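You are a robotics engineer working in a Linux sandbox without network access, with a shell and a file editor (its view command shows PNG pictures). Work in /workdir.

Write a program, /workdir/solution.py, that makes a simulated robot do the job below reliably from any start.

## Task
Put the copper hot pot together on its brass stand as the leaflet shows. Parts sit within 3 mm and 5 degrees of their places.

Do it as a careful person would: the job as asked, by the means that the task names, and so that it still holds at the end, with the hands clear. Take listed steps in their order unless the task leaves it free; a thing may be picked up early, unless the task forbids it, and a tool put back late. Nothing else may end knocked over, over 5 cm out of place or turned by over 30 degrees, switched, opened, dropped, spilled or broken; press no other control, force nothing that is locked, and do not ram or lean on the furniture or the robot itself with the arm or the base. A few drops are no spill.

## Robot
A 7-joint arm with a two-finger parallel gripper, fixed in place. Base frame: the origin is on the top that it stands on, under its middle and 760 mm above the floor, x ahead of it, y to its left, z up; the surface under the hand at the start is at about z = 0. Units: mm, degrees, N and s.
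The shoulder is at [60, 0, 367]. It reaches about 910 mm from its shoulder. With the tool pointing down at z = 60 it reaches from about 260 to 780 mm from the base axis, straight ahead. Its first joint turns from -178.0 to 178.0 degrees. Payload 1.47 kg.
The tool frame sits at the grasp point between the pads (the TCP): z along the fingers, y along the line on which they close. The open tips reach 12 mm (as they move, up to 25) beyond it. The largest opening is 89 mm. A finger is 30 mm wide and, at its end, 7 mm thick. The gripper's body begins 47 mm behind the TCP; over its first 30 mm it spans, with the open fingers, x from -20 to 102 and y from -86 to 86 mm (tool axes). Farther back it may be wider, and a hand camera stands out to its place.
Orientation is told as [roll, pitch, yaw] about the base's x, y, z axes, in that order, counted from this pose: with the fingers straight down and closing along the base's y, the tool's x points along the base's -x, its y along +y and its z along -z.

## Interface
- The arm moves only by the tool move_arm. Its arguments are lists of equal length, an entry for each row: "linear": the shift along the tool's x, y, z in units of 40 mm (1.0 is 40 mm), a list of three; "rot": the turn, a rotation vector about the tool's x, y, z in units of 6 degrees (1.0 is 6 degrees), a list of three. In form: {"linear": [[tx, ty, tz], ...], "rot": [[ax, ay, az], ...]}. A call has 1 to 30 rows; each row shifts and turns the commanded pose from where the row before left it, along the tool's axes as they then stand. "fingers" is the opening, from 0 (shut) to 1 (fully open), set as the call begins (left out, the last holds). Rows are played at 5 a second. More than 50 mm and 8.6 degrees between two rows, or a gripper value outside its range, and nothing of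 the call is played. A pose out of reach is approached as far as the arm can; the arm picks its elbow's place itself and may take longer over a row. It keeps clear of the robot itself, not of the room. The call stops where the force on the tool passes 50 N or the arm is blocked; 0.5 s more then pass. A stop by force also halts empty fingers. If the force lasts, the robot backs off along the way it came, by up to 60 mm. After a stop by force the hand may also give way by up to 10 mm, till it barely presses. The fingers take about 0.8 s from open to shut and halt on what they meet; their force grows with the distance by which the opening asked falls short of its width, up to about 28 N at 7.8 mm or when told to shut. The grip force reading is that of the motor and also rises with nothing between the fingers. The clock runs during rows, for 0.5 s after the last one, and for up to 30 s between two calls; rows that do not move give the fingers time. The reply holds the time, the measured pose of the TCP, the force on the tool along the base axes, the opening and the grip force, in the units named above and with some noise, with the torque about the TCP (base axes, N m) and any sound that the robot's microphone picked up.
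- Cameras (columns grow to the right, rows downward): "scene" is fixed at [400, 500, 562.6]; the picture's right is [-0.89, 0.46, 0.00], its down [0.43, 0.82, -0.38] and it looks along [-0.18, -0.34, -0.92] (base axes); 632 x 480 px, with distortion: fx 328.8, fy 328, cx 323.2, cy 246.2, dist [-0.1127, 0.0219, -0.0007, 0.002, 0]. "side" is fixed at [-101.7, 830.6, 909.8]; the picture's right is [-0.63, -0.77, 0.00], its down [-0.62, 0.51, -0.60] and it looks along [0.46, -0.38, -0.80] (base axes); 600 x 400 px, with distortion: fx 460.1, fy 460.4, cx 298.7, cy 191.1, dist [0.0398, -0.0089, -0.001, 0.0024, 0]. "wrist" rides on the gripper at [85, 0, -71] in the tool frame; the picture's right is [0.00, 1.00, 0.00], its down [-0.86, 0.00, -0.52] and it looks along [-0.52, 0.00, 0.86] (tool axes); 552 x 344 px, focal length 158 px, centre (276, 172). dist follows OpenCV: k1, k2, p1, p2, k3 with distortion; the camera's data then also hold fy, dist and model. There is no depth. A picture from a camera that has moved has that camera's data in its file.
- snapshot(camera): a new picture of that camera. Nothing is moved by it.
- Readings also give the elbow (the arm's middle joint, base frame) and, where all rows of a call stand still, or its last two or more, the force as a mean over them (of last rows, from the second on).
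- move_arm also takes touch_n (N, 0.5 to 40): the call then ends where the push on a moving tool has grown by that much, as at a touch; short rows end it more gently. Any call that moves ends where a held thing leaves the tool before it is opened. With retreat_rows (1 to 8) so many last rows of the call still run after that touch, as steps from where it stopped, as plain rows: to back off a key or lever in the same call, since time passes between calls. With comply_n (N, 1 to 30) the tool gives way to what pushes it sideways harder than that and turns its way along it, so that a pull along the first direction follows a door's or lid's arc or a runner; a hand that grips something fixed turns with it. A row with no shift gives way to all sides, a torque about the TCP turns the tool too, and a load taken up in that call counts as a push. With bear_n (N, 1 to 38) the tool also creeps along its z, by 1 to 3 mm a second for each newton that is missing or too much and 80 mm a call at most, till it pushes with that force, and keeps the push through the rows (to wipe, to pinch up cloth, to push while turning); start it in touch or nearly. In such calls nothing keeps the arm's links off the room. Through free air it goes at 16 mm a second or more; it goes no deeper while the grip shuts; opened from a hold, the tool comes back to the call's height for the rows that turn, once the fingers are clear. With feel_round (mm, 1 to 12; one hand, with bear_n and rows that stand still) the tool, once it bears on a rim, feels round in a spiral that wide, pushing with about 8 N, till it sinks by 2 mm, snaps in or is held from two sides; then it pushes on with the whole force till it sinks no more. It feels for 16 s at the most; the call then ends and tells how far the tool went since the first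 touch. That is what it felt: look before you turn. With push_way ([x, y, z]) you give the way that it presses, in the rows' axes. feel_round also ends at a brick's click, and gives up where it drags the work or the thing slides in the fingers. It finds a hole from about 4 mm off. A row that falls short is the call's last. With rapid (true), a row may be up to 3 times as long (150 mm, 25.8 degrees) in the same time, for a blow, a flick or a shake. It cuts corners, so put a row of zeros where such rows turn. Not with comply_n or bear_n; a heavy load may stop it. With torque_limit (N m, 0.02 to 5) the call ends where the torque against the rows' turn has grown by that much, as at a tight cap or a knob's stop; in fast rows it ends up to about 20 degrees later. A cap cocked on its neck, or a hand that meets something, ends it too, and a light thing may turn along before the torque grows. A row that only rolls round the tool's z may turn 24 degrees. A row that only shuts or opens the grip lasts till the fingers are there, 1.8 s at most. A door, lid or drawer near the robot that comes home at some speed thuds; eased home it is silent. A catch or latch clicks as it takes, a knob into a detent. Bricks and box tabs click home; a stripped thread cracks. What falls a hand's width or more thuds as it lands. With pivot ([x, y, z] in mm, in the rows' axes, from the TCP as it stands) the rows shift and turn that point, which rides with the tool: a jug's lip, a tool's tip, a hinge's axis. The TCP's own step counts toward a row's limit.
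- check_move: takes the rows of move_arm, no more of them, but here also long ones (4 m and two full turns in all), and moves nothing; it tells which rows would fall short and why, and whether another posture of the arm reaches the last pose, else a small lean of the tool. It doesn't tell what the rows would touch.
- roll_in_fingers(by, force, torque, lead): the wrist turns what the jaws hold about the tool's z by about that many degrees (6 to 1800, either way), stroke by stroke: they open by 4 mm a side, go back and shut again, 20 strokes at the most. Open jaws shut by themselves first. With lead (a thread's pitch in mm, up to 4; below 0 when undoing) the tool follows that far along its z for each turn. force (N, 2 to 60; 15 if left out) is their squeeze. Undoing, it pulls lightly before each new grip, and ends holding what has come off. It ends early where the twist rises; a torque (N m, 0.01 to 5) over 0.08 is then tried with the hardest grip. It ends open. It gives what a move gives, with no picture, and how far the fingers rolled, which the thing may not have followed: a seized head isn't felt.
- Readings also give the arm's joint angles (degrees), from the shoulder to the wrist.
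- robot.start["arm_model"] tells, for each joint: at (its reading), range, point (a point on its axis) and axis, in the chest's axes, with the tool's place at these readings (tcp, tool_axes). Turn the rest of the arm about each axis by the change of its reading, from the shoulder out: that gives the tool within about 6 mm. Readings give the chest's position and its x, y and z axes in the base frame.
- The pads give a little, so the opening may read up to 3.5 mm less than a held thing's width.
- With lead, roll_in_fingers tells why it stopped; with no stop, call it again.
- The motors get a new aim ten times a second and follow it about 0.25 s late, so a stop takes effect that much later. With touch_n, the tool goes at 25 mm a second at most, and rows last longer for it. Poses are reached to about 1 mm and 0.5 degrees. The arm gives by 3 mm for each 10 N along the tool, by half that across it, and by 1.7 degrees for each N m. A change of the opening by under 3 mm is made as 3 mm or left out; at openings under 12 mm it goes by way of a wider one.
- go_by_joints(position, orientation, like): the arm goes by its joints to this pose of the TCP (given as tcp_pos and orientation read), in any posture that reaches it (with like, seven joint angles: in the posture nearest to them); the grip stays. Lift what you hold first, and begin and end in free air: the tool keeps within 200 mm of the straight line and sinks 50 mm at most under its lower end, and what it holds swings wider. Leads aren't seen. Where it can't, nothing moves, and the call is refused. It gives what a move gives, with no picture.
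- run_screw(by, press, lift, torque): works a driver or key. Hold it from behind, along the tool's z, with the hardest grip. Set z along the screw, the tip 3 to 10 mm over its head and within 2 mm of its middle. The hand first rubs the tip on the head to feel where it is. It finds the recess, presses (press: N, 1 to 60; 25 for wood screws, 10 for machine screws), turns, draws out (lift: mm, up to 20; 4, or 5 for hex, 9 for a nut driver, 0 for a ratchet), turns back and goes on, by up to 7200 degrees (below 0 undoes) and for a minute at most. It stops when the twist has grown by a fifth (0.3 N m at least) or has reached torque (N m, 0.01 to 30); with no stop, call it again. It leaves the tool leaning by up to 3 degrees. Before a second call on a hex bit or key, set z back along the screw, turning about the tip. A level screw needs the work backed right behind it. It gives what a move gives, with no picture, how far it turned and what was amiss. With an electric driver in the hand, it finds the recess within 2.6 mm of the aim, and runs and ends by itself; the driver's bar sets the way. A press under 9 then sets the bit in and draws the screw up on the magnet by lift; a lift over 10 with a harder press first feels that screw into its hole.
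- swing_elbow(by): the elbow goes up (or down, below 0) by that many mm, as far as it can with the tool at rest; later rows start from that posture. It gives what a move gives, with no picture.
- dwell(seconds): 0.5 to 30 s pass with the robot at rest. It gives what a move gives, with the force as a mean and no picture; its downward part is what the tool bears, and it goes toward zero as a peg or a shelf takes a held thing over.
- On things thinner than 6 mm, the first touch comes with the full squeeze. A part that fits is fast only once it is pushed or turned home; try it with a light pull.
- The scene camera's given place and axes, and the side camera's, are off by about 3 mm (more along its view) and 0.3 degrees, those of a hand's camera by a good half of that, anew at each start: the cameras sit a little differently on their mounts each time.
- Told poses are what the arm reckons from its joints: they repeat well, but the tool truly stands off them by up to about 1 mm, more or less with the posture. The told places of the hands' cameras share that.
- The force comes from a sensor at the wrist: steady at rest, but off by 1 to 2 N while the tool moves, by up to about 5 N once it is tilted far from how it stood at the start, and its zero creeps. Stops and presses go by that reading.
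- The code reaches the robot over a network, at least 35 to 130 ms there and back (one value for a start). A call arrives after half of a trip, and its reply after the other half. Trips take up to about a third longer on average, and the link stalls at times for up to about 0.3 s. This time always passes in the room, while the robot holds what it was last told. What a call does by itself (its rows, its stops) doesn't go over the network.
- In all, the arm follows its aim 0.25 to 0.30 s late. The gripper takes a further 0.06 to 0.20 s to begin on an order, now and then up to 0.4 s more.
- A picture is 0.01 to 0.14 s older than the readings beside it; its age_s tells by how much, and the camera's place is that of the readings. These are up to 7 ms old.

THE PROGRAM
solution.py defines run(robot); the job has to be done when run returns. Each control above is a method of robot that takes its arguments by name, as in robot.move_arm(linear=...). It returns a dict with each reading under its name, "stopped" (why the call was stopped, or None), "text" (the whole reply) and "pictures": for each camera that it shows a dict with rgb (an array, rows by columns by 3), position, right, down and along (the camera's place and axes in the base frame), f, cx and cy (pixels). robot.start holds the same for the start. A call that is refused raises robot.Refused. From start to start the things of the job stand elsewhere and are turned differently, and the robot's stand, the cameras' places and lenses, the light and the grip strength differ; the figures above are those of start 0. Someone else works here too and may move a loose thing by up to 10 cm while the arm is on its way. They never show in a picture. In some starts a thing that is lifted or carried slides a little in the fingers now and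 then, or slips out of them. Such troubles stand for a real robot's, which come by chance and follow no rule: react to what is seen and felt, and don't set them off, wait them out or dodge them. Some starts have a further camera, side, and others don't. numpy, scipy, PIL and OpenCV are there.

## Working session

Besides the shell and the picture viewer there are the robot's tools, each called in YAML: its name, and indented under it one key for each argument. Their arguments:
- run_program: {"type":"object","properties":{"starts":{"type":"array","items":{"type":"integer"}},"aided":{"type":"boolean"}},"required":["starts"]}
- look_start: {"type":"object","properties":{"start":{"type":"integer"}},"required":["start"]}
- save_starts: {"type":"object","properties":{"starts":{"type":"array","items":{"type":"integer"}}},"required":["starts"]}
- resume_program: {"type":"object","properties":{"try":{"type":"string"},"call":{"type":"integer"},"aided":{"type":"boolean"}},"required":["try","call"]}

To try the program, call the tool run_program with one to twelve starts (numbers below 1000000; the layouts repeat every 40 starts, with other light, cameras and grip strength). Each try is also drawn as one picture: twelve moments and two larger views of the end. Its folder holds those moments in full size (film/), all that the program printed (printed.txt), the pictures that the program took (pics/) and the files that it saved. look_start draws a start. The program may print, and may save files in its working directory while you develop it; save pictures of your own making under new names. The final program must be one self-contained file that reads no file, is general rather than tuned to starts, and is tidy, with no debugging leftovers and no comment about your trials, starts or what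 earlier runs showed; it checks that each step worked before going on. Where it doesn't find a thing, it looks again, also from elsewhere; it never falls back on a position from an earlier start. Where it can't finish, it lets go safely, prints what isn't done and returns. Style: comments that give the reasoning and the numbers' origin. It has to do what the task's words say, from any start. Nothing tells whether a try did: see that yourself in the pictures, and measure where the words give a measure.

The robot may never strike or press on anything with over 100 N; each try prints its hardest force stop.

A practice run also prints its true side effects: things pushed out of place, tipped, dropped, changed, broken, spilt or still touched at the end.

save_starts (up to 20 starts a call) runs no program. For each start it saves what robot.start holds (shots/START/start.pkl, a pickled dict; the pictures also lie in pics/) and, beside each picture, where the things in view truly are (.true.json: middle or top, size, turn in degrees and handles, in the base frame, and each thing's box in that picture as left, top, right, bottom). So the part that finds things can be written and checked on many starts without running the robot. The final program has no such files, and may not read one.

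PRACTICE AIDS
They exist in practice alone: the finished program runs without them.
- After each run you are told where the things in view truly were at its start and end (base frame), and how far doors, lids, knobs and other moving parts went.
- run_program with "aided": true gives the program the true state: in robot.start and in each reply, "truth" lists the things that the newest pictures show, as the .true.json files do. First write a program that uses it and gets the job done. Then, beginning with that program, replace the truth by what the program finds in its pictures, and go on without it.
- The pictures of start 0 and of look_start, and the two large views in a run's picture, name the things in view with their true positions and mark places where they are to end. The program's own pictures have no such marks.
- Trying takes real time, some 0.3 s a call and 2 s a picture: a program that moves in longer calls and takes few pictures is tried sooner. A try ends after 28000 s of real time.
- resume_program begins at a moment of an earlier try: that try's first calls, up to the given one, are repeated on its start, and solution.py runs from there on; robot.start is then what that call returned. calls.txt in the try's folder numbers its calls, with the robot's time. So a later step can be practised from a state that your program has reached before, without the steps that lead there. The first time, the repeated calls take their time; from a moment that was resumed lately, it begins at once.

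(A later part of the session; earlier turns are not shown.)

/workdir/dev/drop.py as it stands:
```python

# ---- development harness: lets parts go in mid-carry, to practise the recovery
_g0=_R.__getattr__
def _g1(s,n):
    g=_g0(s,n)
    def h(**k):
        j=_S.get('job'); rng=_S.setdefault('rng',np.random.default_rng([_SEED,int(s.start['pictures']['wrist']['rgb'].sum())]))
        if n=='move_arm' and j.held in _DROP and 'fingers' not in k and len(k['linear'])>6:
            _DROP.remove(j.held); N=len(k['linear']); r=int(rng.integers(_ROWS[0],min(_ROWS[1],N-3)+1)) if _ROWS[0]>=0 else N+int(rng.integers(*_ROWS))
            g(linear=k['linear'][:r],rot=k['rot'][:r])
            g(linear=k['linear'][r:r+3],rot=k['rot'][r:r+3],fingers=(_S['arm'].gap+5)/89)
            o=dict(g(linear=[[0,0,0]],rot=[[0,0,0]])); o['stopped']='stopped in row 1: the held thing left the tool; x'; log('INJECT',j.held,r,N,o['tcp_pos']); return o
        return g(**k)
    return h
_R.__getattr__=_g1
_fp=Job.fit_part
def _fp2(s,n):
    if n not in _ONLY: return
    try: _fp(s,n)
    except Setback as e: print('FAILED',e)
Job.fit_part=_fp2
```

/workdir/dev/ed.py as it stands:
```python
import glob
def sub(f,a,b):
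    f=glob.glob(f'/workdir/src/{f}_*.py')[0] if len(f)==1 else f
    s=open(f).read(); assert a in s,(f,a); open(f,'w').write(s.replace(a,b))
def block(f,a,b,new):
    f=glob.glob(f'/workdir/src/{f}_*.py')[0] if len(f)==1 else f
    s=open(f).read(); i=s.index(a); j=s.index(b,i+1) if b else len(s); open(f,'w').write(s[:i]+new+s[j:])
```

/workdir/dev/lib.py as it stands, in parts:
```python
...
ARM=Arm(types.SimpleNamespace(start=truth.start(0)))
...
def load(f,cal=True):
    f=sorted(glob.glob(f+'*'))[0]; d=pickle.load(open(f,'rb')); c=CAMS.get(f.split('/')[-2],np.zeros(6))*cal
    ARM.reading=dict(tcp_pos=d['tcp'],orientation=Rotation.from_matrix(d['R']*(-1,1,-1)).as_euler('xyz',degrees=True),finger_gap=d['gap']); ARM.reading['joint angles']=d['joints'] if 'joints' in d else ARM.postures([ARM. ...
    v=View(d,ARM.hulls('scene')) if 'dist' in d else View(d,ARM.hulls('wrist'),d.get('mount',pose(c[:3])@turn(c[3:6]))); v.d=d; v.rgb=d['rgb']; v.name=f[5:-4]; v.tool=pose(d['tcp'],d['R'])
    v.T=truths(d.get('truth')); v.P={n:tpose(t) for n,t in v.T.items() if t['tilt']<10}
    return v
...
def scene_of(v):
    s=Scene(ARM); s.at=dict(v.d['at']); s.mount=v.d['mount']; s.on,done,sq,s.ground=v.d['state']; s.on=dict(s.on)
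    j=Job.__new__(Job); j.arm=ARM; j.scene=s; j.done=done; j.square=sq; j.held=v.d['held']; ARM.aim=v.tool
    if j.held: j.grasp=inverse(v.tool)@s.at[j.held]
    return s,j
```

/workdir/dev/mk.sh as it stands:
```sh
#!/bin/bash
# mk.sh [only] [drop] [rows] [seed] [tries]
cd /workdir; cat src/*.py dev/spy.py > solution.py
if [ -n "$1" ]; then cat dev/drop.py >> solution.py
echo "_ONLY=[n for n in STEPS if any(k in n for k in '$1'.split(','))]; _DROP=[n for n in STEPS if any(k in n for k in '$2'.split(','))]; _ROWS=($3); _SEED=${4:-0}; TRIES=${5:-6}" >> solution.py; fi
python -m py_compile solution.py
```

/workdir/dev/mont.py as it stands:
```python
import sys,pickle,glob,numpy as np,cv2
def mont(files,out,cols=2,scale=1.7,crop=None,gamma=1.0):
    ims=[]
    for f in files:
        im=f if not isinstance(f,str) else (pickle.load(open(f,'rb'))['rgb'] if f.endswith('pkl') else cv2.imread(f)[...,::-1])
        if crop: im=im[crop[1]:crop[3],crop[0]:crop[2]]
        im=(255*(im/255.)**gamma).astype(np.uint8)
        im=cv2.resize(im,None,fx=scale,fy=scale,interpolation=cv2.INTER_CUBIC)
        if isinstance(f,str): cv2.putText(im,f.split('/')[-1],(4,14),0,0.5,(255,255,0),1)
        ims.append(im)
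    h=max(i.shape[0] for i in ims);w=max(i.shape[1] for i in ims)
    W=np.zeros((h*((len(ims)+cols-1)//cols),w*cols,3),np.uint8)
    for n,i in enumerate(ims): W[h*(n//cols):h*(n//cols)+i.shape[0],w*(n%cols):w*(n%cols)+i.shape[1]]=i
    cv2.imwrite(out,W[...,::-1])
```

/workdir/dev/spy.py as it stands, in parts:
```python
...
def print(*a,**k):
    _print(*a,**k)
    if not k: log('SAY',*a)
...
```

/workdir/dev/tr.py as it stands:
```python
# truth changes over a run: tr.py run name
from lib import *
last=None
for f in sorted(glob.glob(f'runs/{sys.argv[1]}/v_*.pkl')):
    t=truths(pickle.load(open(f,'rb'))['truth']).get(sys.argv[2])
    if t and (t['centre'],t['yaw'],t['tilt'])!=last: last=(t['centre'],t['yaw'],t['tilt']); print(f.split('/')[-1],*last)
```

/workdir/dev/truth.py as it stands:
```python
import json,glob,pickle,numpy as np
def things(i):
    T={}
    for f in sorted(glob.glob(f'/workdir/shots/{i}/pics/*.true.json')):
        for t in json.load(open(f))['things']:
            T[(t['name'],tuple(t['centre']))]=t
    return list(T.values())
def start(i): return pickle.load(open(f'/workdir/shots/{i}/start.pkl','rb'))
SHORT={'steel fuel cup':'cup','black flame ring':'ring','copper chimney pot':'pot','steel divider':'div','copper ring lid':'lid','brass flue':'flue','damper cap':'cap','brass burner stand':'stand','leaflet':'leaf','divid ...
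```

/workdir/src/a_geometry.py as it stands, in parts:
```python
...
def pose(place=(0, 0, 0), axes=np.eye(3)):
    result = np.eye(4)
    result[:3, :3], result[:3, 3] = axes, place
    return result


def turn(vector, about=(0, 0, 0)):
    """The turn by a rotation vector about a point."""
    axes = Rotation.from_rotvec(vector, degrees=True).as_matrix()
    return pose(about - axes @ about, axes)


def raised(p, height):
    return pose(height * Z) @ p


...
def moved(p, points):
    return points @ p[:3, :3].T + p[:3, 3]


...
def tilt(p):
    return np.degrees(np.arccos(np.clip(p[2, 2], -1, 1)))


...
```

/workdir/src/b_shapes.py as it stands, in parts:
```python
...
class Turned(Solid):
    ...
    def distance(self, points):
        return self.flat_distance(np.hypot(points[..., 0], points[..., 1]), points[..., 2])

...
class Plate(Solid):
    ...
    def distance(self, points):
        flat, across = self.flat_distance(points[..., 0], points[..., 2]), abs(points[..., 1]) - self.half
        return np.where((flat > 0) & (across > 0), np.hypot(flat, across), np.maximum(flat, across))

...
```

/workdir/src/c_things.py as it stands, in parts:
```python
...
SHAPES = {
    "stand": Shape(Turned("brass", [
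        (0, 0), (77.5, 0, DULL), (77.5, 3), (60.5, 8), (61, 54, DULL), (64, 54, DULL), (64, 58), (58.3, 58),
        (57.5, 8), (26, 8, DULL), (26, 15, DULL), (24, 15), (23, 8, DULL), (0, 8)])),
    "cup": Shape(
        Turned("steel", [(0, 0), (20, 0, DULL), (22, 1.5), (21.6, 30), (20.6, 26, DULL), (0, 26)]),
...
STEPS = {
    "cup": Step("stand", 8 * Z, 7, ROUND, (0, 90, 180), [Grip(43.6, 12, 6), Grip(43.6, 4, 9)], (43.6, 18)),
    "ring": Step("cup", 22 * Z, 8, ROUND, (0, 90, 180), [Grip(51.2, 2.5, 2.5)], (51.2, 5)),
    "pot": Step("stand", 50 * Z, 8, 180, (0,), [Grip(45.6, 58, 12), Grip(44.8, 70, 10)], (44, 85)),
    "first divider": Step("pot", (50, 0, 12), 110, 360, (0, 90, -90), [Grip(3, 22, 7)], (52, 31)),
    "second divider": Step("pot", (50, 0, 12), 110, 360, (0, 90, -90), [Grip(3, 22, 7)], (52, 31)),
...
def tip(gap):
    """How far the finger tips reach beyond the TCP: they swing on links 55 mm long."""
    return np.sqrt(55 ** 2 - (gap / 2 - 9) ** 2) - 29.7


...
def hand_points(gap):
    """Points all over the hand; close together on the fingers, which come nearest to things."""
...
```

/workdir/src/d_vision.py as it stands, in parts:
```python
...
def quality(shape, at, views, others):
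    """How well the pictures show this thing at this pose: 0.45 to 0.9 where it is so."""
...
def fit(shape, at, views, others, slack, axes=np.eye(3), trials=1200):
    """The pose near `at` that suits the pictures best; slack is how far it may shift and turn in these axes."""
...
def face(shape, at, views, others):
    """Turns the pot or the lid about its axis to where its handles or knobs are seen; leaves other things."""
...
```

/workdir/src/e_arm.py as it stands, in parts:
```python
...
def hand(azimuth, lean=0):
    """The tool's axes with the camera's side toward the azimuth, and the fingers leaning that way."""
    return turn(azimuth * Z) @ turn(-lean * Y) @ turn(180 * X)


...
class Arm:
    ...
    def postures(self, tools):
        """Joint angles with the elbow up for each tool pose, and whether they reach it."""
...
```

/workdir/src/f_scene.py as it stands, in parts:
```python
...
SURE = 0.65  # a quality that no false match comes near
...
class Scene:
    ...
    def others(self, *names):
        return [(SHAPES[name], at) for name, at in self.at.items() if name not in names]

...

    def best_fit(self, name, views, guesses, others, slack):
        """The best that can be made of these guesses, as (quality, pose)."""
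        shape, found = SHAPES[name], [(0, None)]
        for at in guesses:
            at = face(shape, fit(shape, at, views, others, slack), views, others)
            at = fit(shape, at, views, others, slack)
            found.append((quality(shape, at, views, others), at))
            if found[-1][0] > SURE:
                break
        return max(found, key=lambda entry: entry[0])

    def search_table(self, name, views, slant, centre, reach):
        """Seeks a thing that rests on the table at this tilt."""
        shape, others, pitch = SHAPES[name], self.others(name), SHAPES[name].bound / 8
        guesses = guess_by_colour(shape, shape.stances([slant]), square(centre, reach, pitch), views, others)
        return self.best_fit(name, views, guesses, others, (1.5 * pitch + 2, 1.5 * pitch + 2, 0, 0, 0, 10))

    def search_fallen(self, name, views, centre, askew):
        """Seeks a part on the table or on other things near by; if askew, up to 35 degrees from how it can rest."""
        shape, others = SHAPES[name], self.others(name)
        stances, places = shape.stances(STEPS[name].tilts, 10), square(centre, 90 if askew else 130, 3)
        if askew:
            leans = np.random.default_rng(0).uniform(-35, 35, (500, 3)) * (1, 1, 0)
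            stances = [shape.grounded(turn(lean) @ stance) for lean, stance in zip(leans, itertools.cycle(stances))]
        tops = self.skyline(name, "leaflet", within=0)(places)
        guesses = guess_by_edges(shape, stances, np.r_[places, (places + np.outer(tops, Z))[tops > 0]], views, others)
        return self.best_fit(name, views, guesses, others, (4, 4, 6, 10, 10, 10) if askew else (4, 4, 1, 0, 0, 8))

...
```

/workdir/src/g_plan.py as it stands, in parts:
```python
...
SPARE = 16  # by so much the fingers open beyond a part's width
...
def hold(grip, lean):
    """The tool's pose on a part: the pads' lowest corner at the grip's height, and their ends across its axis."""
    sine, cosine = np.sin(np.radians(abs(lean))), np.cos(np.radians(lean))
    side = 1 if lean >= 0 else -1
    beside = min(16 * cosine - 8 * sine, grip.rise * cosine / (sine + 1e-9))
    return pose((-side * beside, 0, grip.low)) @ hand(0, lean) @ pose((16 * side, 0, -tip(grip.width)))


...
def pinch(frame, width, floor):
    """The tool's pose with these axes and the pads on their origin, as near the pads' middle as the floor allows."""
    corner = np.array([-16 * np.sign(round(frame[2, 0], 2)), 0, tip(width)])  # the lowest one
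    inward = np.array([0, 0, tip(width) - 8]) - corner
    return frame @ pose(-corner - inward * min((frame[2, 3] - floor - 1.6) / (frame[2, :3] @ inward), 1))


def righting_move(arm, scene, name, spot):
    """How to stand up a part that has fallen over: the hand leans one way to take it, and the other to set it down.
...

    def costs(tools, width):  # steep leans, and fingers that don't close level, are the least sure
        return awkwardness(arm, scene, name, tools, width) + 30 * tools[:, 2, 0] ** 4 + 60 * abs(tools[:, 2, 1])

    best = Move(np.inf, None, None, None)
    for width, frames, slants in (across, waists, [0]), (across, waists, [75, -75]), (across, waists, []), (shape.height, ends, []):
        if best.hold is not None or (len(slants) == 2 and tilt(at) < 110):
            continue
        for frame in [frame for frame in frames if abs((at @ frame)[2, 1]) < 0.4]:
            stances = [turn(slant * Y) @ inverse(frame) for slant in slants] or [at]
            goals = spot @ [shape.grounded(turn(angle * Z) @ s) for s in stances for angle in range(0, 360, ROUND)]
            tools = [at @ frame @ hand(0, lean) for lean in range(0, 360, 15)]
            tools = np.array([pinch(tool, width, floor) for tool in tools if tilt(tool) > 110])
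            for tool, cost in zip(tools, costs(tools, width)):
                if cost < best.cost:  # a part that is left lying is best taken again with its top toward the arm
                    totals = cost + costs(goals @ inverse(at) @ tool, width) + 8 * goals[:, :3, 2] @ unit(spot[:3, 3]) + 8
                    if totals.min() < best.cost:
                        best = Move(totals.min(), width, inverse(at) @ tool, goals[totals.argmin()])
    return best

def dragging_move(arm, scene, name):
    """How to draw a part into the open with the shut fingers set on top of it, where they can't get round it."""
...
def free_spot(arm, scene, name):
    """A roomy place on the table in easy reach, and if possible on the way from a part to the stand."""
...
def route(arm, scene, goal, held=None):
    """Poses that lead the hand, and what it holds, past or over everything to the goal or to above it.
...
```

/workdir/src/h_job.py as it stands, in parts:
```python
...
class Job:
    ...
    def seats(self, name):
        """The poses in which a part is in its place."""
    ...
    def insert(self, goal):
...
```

```bash
cd /workdir && cat > /tmp/e.py <<'E'
import sys; sys.path.insert(0,'dev')
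from ed import *
sub('g','''    return frame @ pose(-corner - inward * min((frame[2, 3] - floor - 1.6) / (frame[2, :3] @ inward), 1))''','''    room = frame[2, 3] - (width / 2 + 15) * abs(frame[2, 1]) - floor - 1.6
    return frame @ pose(-corner - inward * np.clip(room / (frame[2, :3] @ inward), -0.1, 1))''')
sub('g','[2, 1]) < 0.4]','[2, 1]) < 0.5]'); sub('g','hand(0, lean) for lean in range(0, 360, 15)]','hand(0, lean) for lean in np.arange(0, 360, 7.5)]')
block('f','    def best_fit(','    def search_table(','''    def best_fit(self, name, views, guesses, others, slack, allowed=lambda at: True):
        """The best that can be made of these guesses, as (quality, pose)."""
        shape, found = SHAPES[name], [(0, None)]
        for at in guesses:
            at = face(shape, fit(shape, at, views, others, slack), views, others)
            at = fit(shape, at, views, others, slack)
            found.append((quality(shape, at, views, others) * allowed(at), at))
            if found[-1][0] > SURE:
                break
        return max(found, key=lambda entry: entry[0])

    def can_rest(self, name, at):
        """Whether a part could lie like this: sunk into nothing, and either level or propped by something."""
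        skin = moved(at, SHAPES[name].skin)
        rooms = np.min([shape.distance(there, skin) for shape, there in self.others(name)], 0)
        level = min(abs(tilt(at) - slant) for slant in STEPS[name].tilts) < 6 and skin[:, 2].min() < 3
        return (rooms < -1).mean() < 0.1 and skin[:, 2].min() > -4 and (level or rooms.min() < 4)

''')
sub('f','''        return self.best_fit(name, views, guesses, others, (4, 4, 6, 10, 10, 10) if askew else (4, 4, 1, 0, 0, 8))''','''        slack = (4, 4, 6, 10, 10, 10) if askew else (4, 4, 1, 0, 0, 8)
        return self.best_fit(name, views, guesses, others, slack, functools.partial(self.can_rest, name))''')
E
python /tmp/e.py; dev/mk.sh pot,div div 4,12 0 6
```

```text
(no output)
```

run_program:
  starts: [15,16,20,23]
  aided: true

```text
start 15: the program ran to its end; ended at 269 s after 122 calls; force stops 0; side effects: none; picture: runs/023_start15/film.png
truly, at the start (base frame, mm): steel fuel cup middle [441.0, 556.0, 15.0], turned 27.0 degrees; black flame ring middle [559.0, 574.0, 10.0], turned 50.0 degrees; copper chimney pot middle [516.0, 390.0, 56.0], turned 172.0 degrees; steel divider middle [156.0, 623.0, 27.0], turned -6.0 degrees; steel divider middle [151.0, 576.0, 27.0], turned 174.0 degrees; copper ring lid middle [1.0, 413.0, 19.0], turned -169.0 degrees; brass flue middle [233.0, 313.0, 33.0], turned 5.0 degrees; damper cap middle [67.0, 622.0, 15.0], turned 157.0 degrees; divider rack middle [153.0, 599.0, 9.0], turned 174.0 degrees; brass burner stand middle [296.0, 454.0, 29.0], turned 175.0 degrees
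truly, at the end (base frame, mm): steel fuel cup middle [441.0, 556.0, 15.0], turned 27.0 degrees; black flame ring middle [559.0, 574.0, 10.0], turned 50.0 degrees; copper chimney pot middle [297.0, 455.0, 106.0], turned 173.0 degrees; steel divider middle [252.0, 592.0, 24.0], turned -8.0 degrees; steel divider middle [151.0, 574.0, 27.0], turned 173.0 degrees; copper ring lid middle [1.0, 413.0, 19.0], turned -169.0 degrees; brass flue middle [233.0, 313.0, 33.0], turned 5.0 degrees; damper cap middle [67.0, 622.0, 15.0], turned 157.0 degrees; brass burner stand middle [296.0, 454.0, 29.0], turned 175.0 degrees; divider rack middle [153.0, 598.0, 9.0], turned 173.0 degrees; leaflet middle [440.0, 146.0, 133.0], turned 177.0 degrees
Setback with the first divider: the held thing left the tool.
Setback with the first divider: the first divider is nowhere to be seen.
Setback with the first divider: the arm fell short.
Setback with the first divider: the arm fell short.
Setback with the first divider: the arm fell short.
Setback with the first divider: the arm fell short.
FAILED the first divider isn't in its place after 6 tries
Setback with the second divider: the arm fell short.
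Setback with the second divider: the arm fell short.
Setback with the second divider: the arm fell short.
Setback with the second divider: the arm fell short.
Setback with the second divider: the arm fell short.
Setback with the second divider: the arm fell short.
FAILED the second divider isn't in its place after 6 tries
The hot pot is put together.

start 16: the program ran to its end; ended at 682 s after 269 calls; force stops 0; side effects: none; picture: runs/023_start16/film.png
truly, at the start (base frame, mm): steel fuel cup middle [563.0, -452.0, 15.0], turned 56.0 degrees; black flame ring middle [522.0, -608.0, 10.0], turned -144.0 degrees; copper chimney pot middle [335.0, -601.0, 56.0], turned 93.0 degrees; steel divider middle [567.0, -252.0, 27.0], turned -126.0 degrees; steel divider middle [528.0, -223.0, 27.0], turned 54.0 degrees; copper ring lid middle [376.0, -103.0, 19.0], turned 96.0 degrees; brass flue middle [513.0, -61.0, 33.0], turned -13.0 degrees; damper cap middle [514.0, 53.0, 15.0], turned 170.0 degrees; divider rack middle [547.0, -238.0, 9.0], turned 54.0 degrees; brass burner stand middle [404.0, -346.0, 29.0], turned 85.0 degrees
truly, at the end (base frame, mm): steel fuel cup middle [563.0, -452.0, 15.0], turned 56.0 degrees; black flame ring middle [522.0, -608.0, 10.0], turned -144.0 degrees; copper chimney pot middle [403.0, -346.0, 106.0], turned 86.0 degrees; steel divider middle [542.0, -357.0, 2.0], turned 30.0 degrees; steel divider middle [503.0, -302.0, 2.0], turned -49.0 degrees; copper ring lid middle [376.0, -103.0, 19.0], turned 96.0 degrees; brass flue middle [513.0, -61.0, 33.0], turned -13.0 degrees; damper cap middle [514.0, 53.0, 15.0], turned 170.0 degrees; brass burner stand middle [404.0, -346.0, 29.0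], turned 85.0 degrees; divider rack middle [546.0, -237.0, 9.0], turned 54.0 degrees
Setback with the first divider: the held thing left the tool.
Setback with the first divider: something was in the hand's way.
Setback with the first divider: something was in the hand's way.
Setback with the first divider: something was in the hand's way.
Setback with the first divider: something was in the hand's way.
FAILED the first divider isn't in its place after 6 tries
Setback with the second divider: the held thing left the tool.
Setback with the second divider: something was in the hand's way.
Setback with the second divider: something was in the hand's way.
Setback with the second divider: something was in the hand's way.
Setback with the second divider: something was in the hand's way.
Setback with the second divider: something was in the hand's way.
FAILED the second divider isn't in its place after 6 tries
The hot pot is put together.

start 20: the program ran to its end; ended at 906 s after 315 calls; force stops 0; side effects: none; picture: runs/023_start20/film.png
truly, at the start (base frame, mm): steel fuel cup middle [747.0, 168.0, 15.0], turned -164.0 degrees; black flame ring middle [820.0, 15.0, 10.0], turned 9.0 degrees; copper chimney pot middle [704.0, -99.0, 56.0], turned -142.0 degrees; steel divider middle [671.0, 286.0, 27.0], turned -69.0 degrees; steel divider middle [626.0, 269.0, 27.0], turned 111.0 degrees; copper ring lid middle [412.0, 229.0, 19.0], turned 113.0 degrees; brass flue middle [446.0, 515.0, 33.0], turned -117.0 degrees; damper cap middle [540.0, 403.0, 15.0], turned 118.0 degrees; leaflet middle [385.0, -197.0, 133.0], turned 141.0 degrees
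truly, at the end (base frame, mm): steel fuel cup middle [747.0, 168.0, 15.0], turned -164.0 degrees; black flame ring middle [820.0, 15.0, 10.0], turned 9.0 degrees; copper chimney pot middle [602.0, 112.0, 106.0], turned -63.0 degrees; steel divider middle [667.0, 216.0, 24.0], turned -65.0 degrees; steel divider middle [608.0, 212.0, 11.0], turned -41.0 degrees; copper ring lid middle [412.0, 229.0, 19.0], turned 113.0 degrees; brass flue middle [446.0, 515.0, 33.0], turned -117.0 degrees; damper cap middle [540.0, 403.0, 15.0], turned 118.0 degrees
Setback with the first divider: the held thing left the tool.
Setback with the first divider: the first divider is nowhere to be seen.
Setback with the first divider: the first divider is nowhere to be seen.
Setback with the first divider: the first divider is nowhere to be seen.
Setback with the first divider: the first divider isn't between the fingers.
FAILED the first divider isn't in its place after 6 tries
Setback with the second divider: the held thing left the tool.
Setback with the second divider: the arm fell short.
Setback with the second divider: the second divider is nowhere to be seen.
Setback with the second divider: the arm fell short.
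Setback with the second divider: the second divider is nowhere to be seen.
Setback with the second divider: the second divider is nowhere to be seen.
FAILED the second divider isn't in its place after 6 tries
The hot pot is put together.

start 23: the program ran to its end; ended at 482 s after 201 calls; force stops 0; side effects: none; picture: runs/023_start23/film.png
truly, at the start (base frame, mm): steel fuel cup middle [631.0, 164.0, 15.0], turned 15.0 degrees; black flame ring middle [741.0, 36.0, 10.0], turned -87.0 degrees; copper chimney pot middle [685.0, -174.0, 56.0], turned 135.0 degrees; steel divider middle [516.0, 254.0, 27.0], turned -58.0 degrees; steel divider middle [475.0, 228.0, 27.0], turned 122.0 degrees; copper ring lid middle [292.0, 152.0, 19.0], turned 133.0 degrees; brass flue middle [393.0, 282.0, 33.0], turned 20.0 degrees; damper cap middle [345.0, 414.0, 15.0], turned -10.0 degrees; leaflet middle [332.0, -275.0, 133.0], turned 111.0 degrees; brass burner stand middle [530.0, 41.0, 29.0], turned 130.0 degrees
truly, at the end (base frame, mm): steel fuel cup middle [631.0, 164.0, 15.0], turned 15.0 degrees; black flame ring middle [741.0, 36.0, 10.0], turned -87.0 degrees; copper chimney pot middle [531.0, 42.0, 106.0], turned 128.0 degrees; steel divider middle [501.0, 81.0, 83.0], turned 128.0 degrees; steel divider middle [364.0, 20.0, 21.0], turned 180.0 degrees; copper ring lid middle [292.0, 152.0, 19.0], turned 133.0 degrees; brass flue middle [393.0, 282.0, 33.0], turned 20.0 degrees; damper cap middle [345.0, 414.0, 15.0], turned -10.0 degrees; brass burner stand middle [530.0, 41.0, 29.0], turned 130.0 degrees; leaflet middle [332.0, -275.0, 133.0], turned 111.0 degrees; divider rack middle [496.0, 241.0, 9.0], turned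 122.0 degrees
Setback with the first divider: the held thing left the tool.
Setback with the second divider: the held thing left the tool.
FAILED the second divider isn't in its place after 6 tries
The hot pot is put together.
```

```bash
cd /workdir && L(){ sed -n '/INJECT/,$p' runs/$1/log.txt | grep -v "refit\|grasp\|HOVER" | sed 's/ divider//g; s/Setback with the//' | cut -c1-${3:-150} | head -$2; echo; }; L 023_start23 34; L 023_start16 8; L 023_start15 8; L 023_start20 30 | grep -v search; python dev/tr.py 023_start20 pot
```

```text
[019 t128 c59] INJECT first 5 20 [571.9, 157.9, 130.0]
[019 t132 c59] SAY  first: the held thing left the tool.
[023 t158 c70] search first 0.16 [574.4 161.5  -0.2] yaw -57.7 tilt 0.1
[023 t158 c70] search first 0.07 [560.2   4.1  61.7] yaw -54.7 tilt 0.0
[023 t158 c70] search first 0.06 [498.5  77.3  61.9] yaw 126.3 tilt 0.0
[023 t158 c70] search first 0.5 [560.1 183.9  -0.7] yaw -56.5 tilt 0.0
[023 t158 c70] search first 0 None
[023 t158 c70] FIND first [560.1 183.9  -0.7] yaw -56.5 tilt 0.0 true-bel [-0.4 -1.  -1.2] tilt 0 yaw -57 cpu 76
[023 t158 c70] move first 37.8 3 ('lean 0', [-103.0, 62.0], '[500.8  80.1  62. ] yaw 127.9 tilt 0.0')
[027 t211 c81] take first True q 0.6 gap 2.9 [-0.1, -0.4, -0.1]
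[028 t238 c88] lower first -0.4 [-1.2, -0.6, -0.2] True gap 3.2 off [-0.1 -0.2]
[030 t251 c94] CHECK first True [ 0.4 -0.3  0. ] [0.  0.  0.2] true-bel [-0.4 -0.7 -0.6] tilt 0 yaw 128 127.5
[030 t251 c94] move second 9.5 3 ('lean 0', [-93.0, 53.0], '[562.    1.4  61.9] yaw -52.7 tilt 0.0')
[034 t274 c105] take second True q 0.52 gap 2.9 [0.1, -0.1, -0.4]
[034 t274 c108] INJECT second 7 30 [501.9, 159.5, 141.8]
[034 t278 c108] SAY  second: the held thing left the tool.
[038 t304 c119] search second 0.34 [495.  159.   -0.3] yaw 76.4 tilt 0.2
[038 t304 c119] search second 0.14 [563.5  -0.7  62. ] yaw -54.0 tilt 0.0
[038 t304 c119] search second 0.57 [497.9 173.   -1.1] yaw -103.4 tilt 0.0
[038 t304 c119] search second 0.58 [498.7 173.5  -2.3] yaw -104.0 tilt 1.9
[038 t304 c119] FIND second [498.7 173.5  -2.3] yaw -104.0 tilt 1.9 true-bel [-1.5 -0.4 -2.8] tilt 0 yaw 78 cpu 63
[038 t304 c119] move second inf None False
[038 t304 c119] move second 33.2 3 ('lean 30', [154.0, 5.0], '[365.3  20.    0. ] yaw 0.0 tilt 0.0')
[042 t358 c131] take second True q 0.73 gap 2.9 [-0.3, -0.2, -0.1]
[042 t366 c134] lower second -0.9 [-0.1, 0.1, 0.6] True gap 2.9 off [-0.4  0.7]
[042 t370 c136] move second inf None False
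[042 t370 c136] move second 6.0 3 ('lean 15', [3.0, 3.0], '[365.3  20.    0. ] yaw 0.0 tilt 0.0')
[046 t389 c147] take second True q 0.64 gap 2.9 [0.0, -0.3, 0.0]
[046 t394 c150] lower second -1.5 [-0.6, 0.1, 0.7] True gap 2.9 off [-0.1 -0. ]
[046 t398 c152] move second inf None False
[046 t398 c152] move second 6.0 3 ('lean 15', [3.0, 3.0], '[365.3  20.    0. ] yaw 0.0 tilt 0.0')
[050 t417 c163] take second True q 0.65 gap 2.9 [0.0, 0.2, 0.0]
[050 t422 c166] lower second -1.5 [0.1, -0.1, 0.4] True gap 2.9 off [ 0.3 -0.1]
[050 t425 c168] move second inf None False

[019 t129 c61] INJECT first 5 18 [510.3, -300.0, 169.3]
[019 t133 c61] SAY  first: the held thing left the tool.
[023 t162 c73] search first 0 None
[023 t162 c73] search first 0.06 [ 396.3 -390.9   61.8] yaw -98.1 tilt 0.0
[023 t162 c73] search first 0.09 [ 405.5 -296.8   61.9] yaw 80.5 tilt 0.0
[023 t162 c73] search first 0.81 [ 518.4 -400.6    2.2] yaw 29.4 tilt 90.0
[023 t162 c73] FIND first [ 518.4 -400.6    2.2] yaw 29.4 tilt 90.0 true-bel [-0.6 -0.8  0.2] tilt 90 yaw 30 cpu 25
[023 t162 c73] right first inf False

[019 t124 c59] INJECT first 5 20 [257.9, 579.3, 130.1]
[019 t128 c59] SAY  first: the held thing left the tool.
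[023 t156 c70] search first 0.16 [256.3 583.2  -0.3] yaw -5.8 tilt 0.0
[023 t156 c70] search first 0.11 [342.3 449.5  62. ] yaw -9.1 tilt 0.0
[023 t156 c70] search first 0.15 [244.4 455.7  61.9] yaw 170.8 tilt 0.0
[023 t156 c70] search first 0.35 [167.5 620.2  20.2] yaw 173.3 tilt 0.0
[023 t156 c70] search first 0 None
[029 t207 c88] FIND first [257.9 578.8   0. ] yaw -6.9 tilt 0.0 true-bel [-13.    1.   -7.1] tilt 54 yaw -8 cpu 76

[019 t124 c59] INJECT first 11 30 [628.2, 186.7, 186.1]
[019 t129 c59] SAY  first: the held thing left the tool.
[029 t209 c88] FIND first [627.5 186.6 110.6] yaw 43.4 tilt 0.4 true-bel [-60.7   9.7 108. ] tilt 63 yaw -41 cpu 76
[029 t209 c88] SAY  first: the first is nowhere to be seen.
[039 t295 c118] FIND first [627.5 186.6 110.6] yaw 43.4 tilt 0.4 true-bel [-60.5   9.9 108.1] tilt 63 yaw -41 cpu 61
[039 t295 c118] SAY  first: the first is nowhere to be seen.
[049 t381 c148] FIND first [627.5 186.6 110.6] yaw 43.4 tilt 0.4 true-bel [-60.6   9.8 108. ] tilt 63 yaw -41 cpu 62
[049 t381 c148] SAY  first: the first is nowhere to be seen.
[053 t412 c160] FIND first [604.5 259.3  18.7] yaw -70.5 tilt 22.2 true-bel [17.1 39.  26.6] tilt 63 yaw -41 cpu 61
[053 t412 c160] move first inf None False

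v_000_sweep.pkl [704.0, -99.0, 56.0] -142.0 0
v_013_insert.pkl [601.0, 113.0, 141.0] -51.0 0
v_014_check.pkl [601.0, 113.0, 106.0] -51.0 0
v_067_sightings.pkl [601.0, 111.0, 106.0] -62.0 0
v_081_sightings.pkl [602.0, 112.0, 106.0] -63.0 0
```

```bash
cd /workdir && L(){ sed -n '/INJECT/,$p' runs/$1/log.txt | grep -v "refit\|grasp\|HOVER\|search" | sed 's/ divider//g; s/Setback with the//' | cut -c1-170; echo; }; L 023_start20 | sed -n 10,26p; L 023_start16 | sed -n 4,8p; cat > /tmp/a.py <<'E'
import sys; sys.path.insert(0,'dev')
from lib import *
import lib
aw=awkwardness
def awk(arm,s,n,tools,w,sp=SPARE):
    r=aw(arm,s,n,tools,w,sp); ang,re=ARM.postures(tools); print(len(r),re.sum(),np.isfinite(r).sum(),r.min())
    for t,k in list(zip(tools,re))[::len(tools)//4+1] if V else ():
        P=moved(t,hand_points(w+sp)+Z*(tip(w)-tip(w+sp))); d={m:SHAPES[m].distance(p,P) for m,p in s.at.items() if m!=n}; m=min(d,key=lambda m:d[m].min())
        print('  ',t[:3,2],t[:3,0],k,m,d[m].min().round(1),hand_points(w+sp)[d[m].argmin()],P[:,2].min().round(1))
    return r
lib.awkwardness=awk; V=1
v=load('runs/023_start16/v_024'); s,j=scene_of(v); n='first divider'
print(righting_move(ARM,s,n,free_spot(ARM,s,n)).cost)
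v=load('runs/023_start23/v_043'); s,j=scene_of(v); n='second divider'
print([a[:3,3] for a in j.seats(n)], s.at[n])
g=STEPS[n].grips[0]; H=[hold(g,0),turn(180*Z)@hold(g,0)]
awk(ARM,s,n,j.seats(n)[0]@H,3); awk(ARM,s,n,s.at[n]@H,3)
E
python /tmp/a.py | (head -10; tail -12)
```

```text
[053 t412 c160] move first inf None False
[053 t412 c160] move first 13.1 3 ('lean 15', [87.0, 0.0], '[440.   64.9   0. ] yaw 0.0 tilt 0.0')
[055 t452 c165] take first False q 0.4 gap 18.8 [0.0, 0.1, 0.2]
[055 t452 c165] move first 41.0 3 ('lean 0', [-106.0, 68.0], '[569.8 151.2  62.6] yaw 128.7 tilt 0.0')
[058 t469 c174] SAY  first: the first isn't between the fingers.
[058 t472 c176] SAY FAILED the first isn't in its place after 6 tries
[058 t472 c176] move second 9.6 3 ('lean 0', [93.0, 59.0], '[632.3  73.2  62.6] yaw -51.3 tilt 0.0')
[062 t492 c187] take second True q 0.53 gap 2.9 [-0.3, 0.2, 0.1]
[062 t492 c190] INJECT second 4 18 [657.0, 224.4, 158.6]
[062 t496 c190] SAY  second: the held thing left the tool.
[066 t525 c202] FIND second [637.2  71.9  62.7] yaw -51.9 tilt 0.0 true-bel [ -32.4 -143.6   58.9] tilt 54 yaw -65 cpu 71
[066 t525 c202] move second inf None False
[066 t525 c202] move second inf None False
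[066 t525 c202] drag second 75.1 45.0 [-59.1 -10.4   0. ]
[066 t575 c207] SAY  second: the arm fell short.
[076 t656 c236] FIND second [637.2  71.9  62.7] yaw -51.9 tilt 0.0 true-bel [-136.   -77.7   24.8] tilt 54 yaw -65 cpu 68
[076 t656 c236] SAY  second: the second is nowhere to be seen.
[023 t162 c73] right first inf False
[023 t162 c73] drag first 74.3 45.0 [32.2 27.   0. ]
[023 t198 c77] SAY  first: something was in the hand's way.
[027 t228 c89] FIND first [ 518.4 -400.9    1.6] yaw 29.4 tilt 90.0 true-bel [-0.9 -0.7 -0.4] tilt 90 yaw 30 cpu 1
[027 t228 c89] right first inf False
19 11 0 inf
   [ 0.45 -0.81 -0.38] [-0.19  0.33 -0.92] True pot -1.7 [   9.29  -52.   -115.  ] -53.8
   [ 0.25 -0.44 -0.87] [-0.42  0.75 -0.5 ] True stand -2.0 [ 15.   -30.75 -42.03] 2.3
   [-0.06  0.11 -0.99] [-0.49  0.86  0.13] True stand -2.3 [  5.33 -41.    19.29] 2.3
   [-0.35  0.62 -0.71] [-0.35  0.62  0.71] False stand -0.7 [ 16.   -41.    19.29] 2.3
19 11 0 inf
   [-0.45  0.81 -0.38] [ 0.19 -0.33 -0.92] False cup -1.7 [ 24.33 -18.86 -58.  ] -53.8
   [-0.25  0.44 -0.87] [ 0.42 -0.75 -0.5 ] True stand -1.2 [-16.    41.    10.29] 2.3
   [ 0.06 -0.11 -0.99] [ 0.49 -0.86  0.13] True pot -1.5 [-15.    34.5  -53.36] 2.3
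   [ 0.35 -0.62 -0.71] [ 0.35 -0.62  0.71] True pot -2.0 [ -9.    72.74 -55.47] 2.3
```

```bash
cd /workdir && python /tmp/a.py | tail -12; cat > /tmp/b.py <<'E'
import sys; sys.path.insert(0,'dev')
from lib import *
v=load('runs/023_start16/v_024'); s,j=scene_of(v); n='first divider'; load('runs/023_start16/v_023')
m=dragging_move(ARM,s,n); t=s.at[n]@m.hold; ARM.reading['finger_gap']=0
way=route(ARM,s,raised(t,40)); way+=[raised(t,h) for h in (60,40,20,8)]
ang,re=ARM.postures(way)
for t,a,k in list(zip(way,ang,re))[:-6:6]+list(zip(way,ang,re))[-6:]:
    P=moved(t,hand_points(0)); d={m:SHAPES[m].distance(p,P) for m,p in s.at.items() if m!=n}; m=min(d,key=lambda m:d[m].min())
    print(t[:3,3].round(),t[2,:3],a.round(),k,m,d[m].min().round(1),hand_points(0)[d[m].argmin()].round(),P[:,2].min().round(1))
E
python /tmp/b.py; sed -n 73,79p runs/023_start16/calls.txt
```

```text
   [-0.62 -0.35 -0.71] [-0.62 -0.35  0.71] True stand 7.8 [-10.67  35.5   21.73] 2.3
inf
[array([561.95,   1.37,  61.91])] [[  1.    0.    0.  365.3]
 [  0.    1.    0.   20. ]
 [  0.    0.    1.    0. ]
 [  0.    0.    0.    1. ]]
2 2 2 7.661442332341153
   [-0. -0. -1.] [ 0.61 -0.8   0.  ] True pot 7.1 [16.   22.67 10.96] 83.9
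   [ 0.  0. -1.] [-0.61  0.8   0.  ] True pot 7.1 [-16.    22.67  10.96] 83.9
2 1 0 inf
   [ 0. -0. -1.] [1. 0. 0.] True pot 3.5 [ 86.67 -15.   -66.  ] 22.0
   [ 0.  0. -1.] [-1.  0.  0.] False pedestal 30.0 [-16.    9.5  25.3] 22.0
[ 509. -300.  153.] [-0. -0. -1.] [-34.  27.   0. 112.   0.  41.  45.] True pot 29.1 [16.  7. 25.] 128.9
[ 511. -333.  161.] [ 0.26  0.2  -0.94] [-30.  35.   0.  96. -20.  59.  91.] True pedestal 30.0 [-16.   0.  25.] 132.7
[ 512. -367.  162.] [ 0.61  0.1  -0.78] [-27.  49.   0.  75. -32.  80. 126.] True pot 29.4 [-16.   7.  25.] 132.2
[ 513. -378.  156.] [ 0.71  0.   -0.71] [-26.  57.   0.  66. -36.  88. 135.] True pot 26.7 [-16.   7.  25.] 126.8
[ 513. -378.  156.] [ 0.71  0.   -0.71] [-26.  57.   0.  66. -36.  88. 135.] True pot 26.7 [-16.   7.  25.] 126.8
[ 513. -378.   92.] [ 0.71  0.   -0.71] [-26.  63.   0.  64. -36.  84. 138.] True pot 0.4 [11. 13.  5.] 63.7
[ 513. -378.   72.] [ 0.71  0.   -0.71] [-26.  66.   0.  62. -36.  83. 139.] True pot 1.0 [ 15.  20. -21.] 43.7
[ 513. -378.   52.] [ 0.71  0.   -0.71] [-26.  69.   0.  61. -36.  82. 139.] True pot 7.5 [ 20.  40. -47.] 23.7
[ 513. -378.   40.] [ 0.71  0.   -0.71] [-26.  70.   0.  59. -37.  81. 140.] True pot 11.0 [ 24.  31. -58.] 11.7
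73 161.9 s snapshot
74 191.3 s move_arm
75 194.6 s move_arm
76 197.3 s move_arm
77 198.3 s move_arm
78 199.7 s move_arm
79 201.5 s move_arm
```

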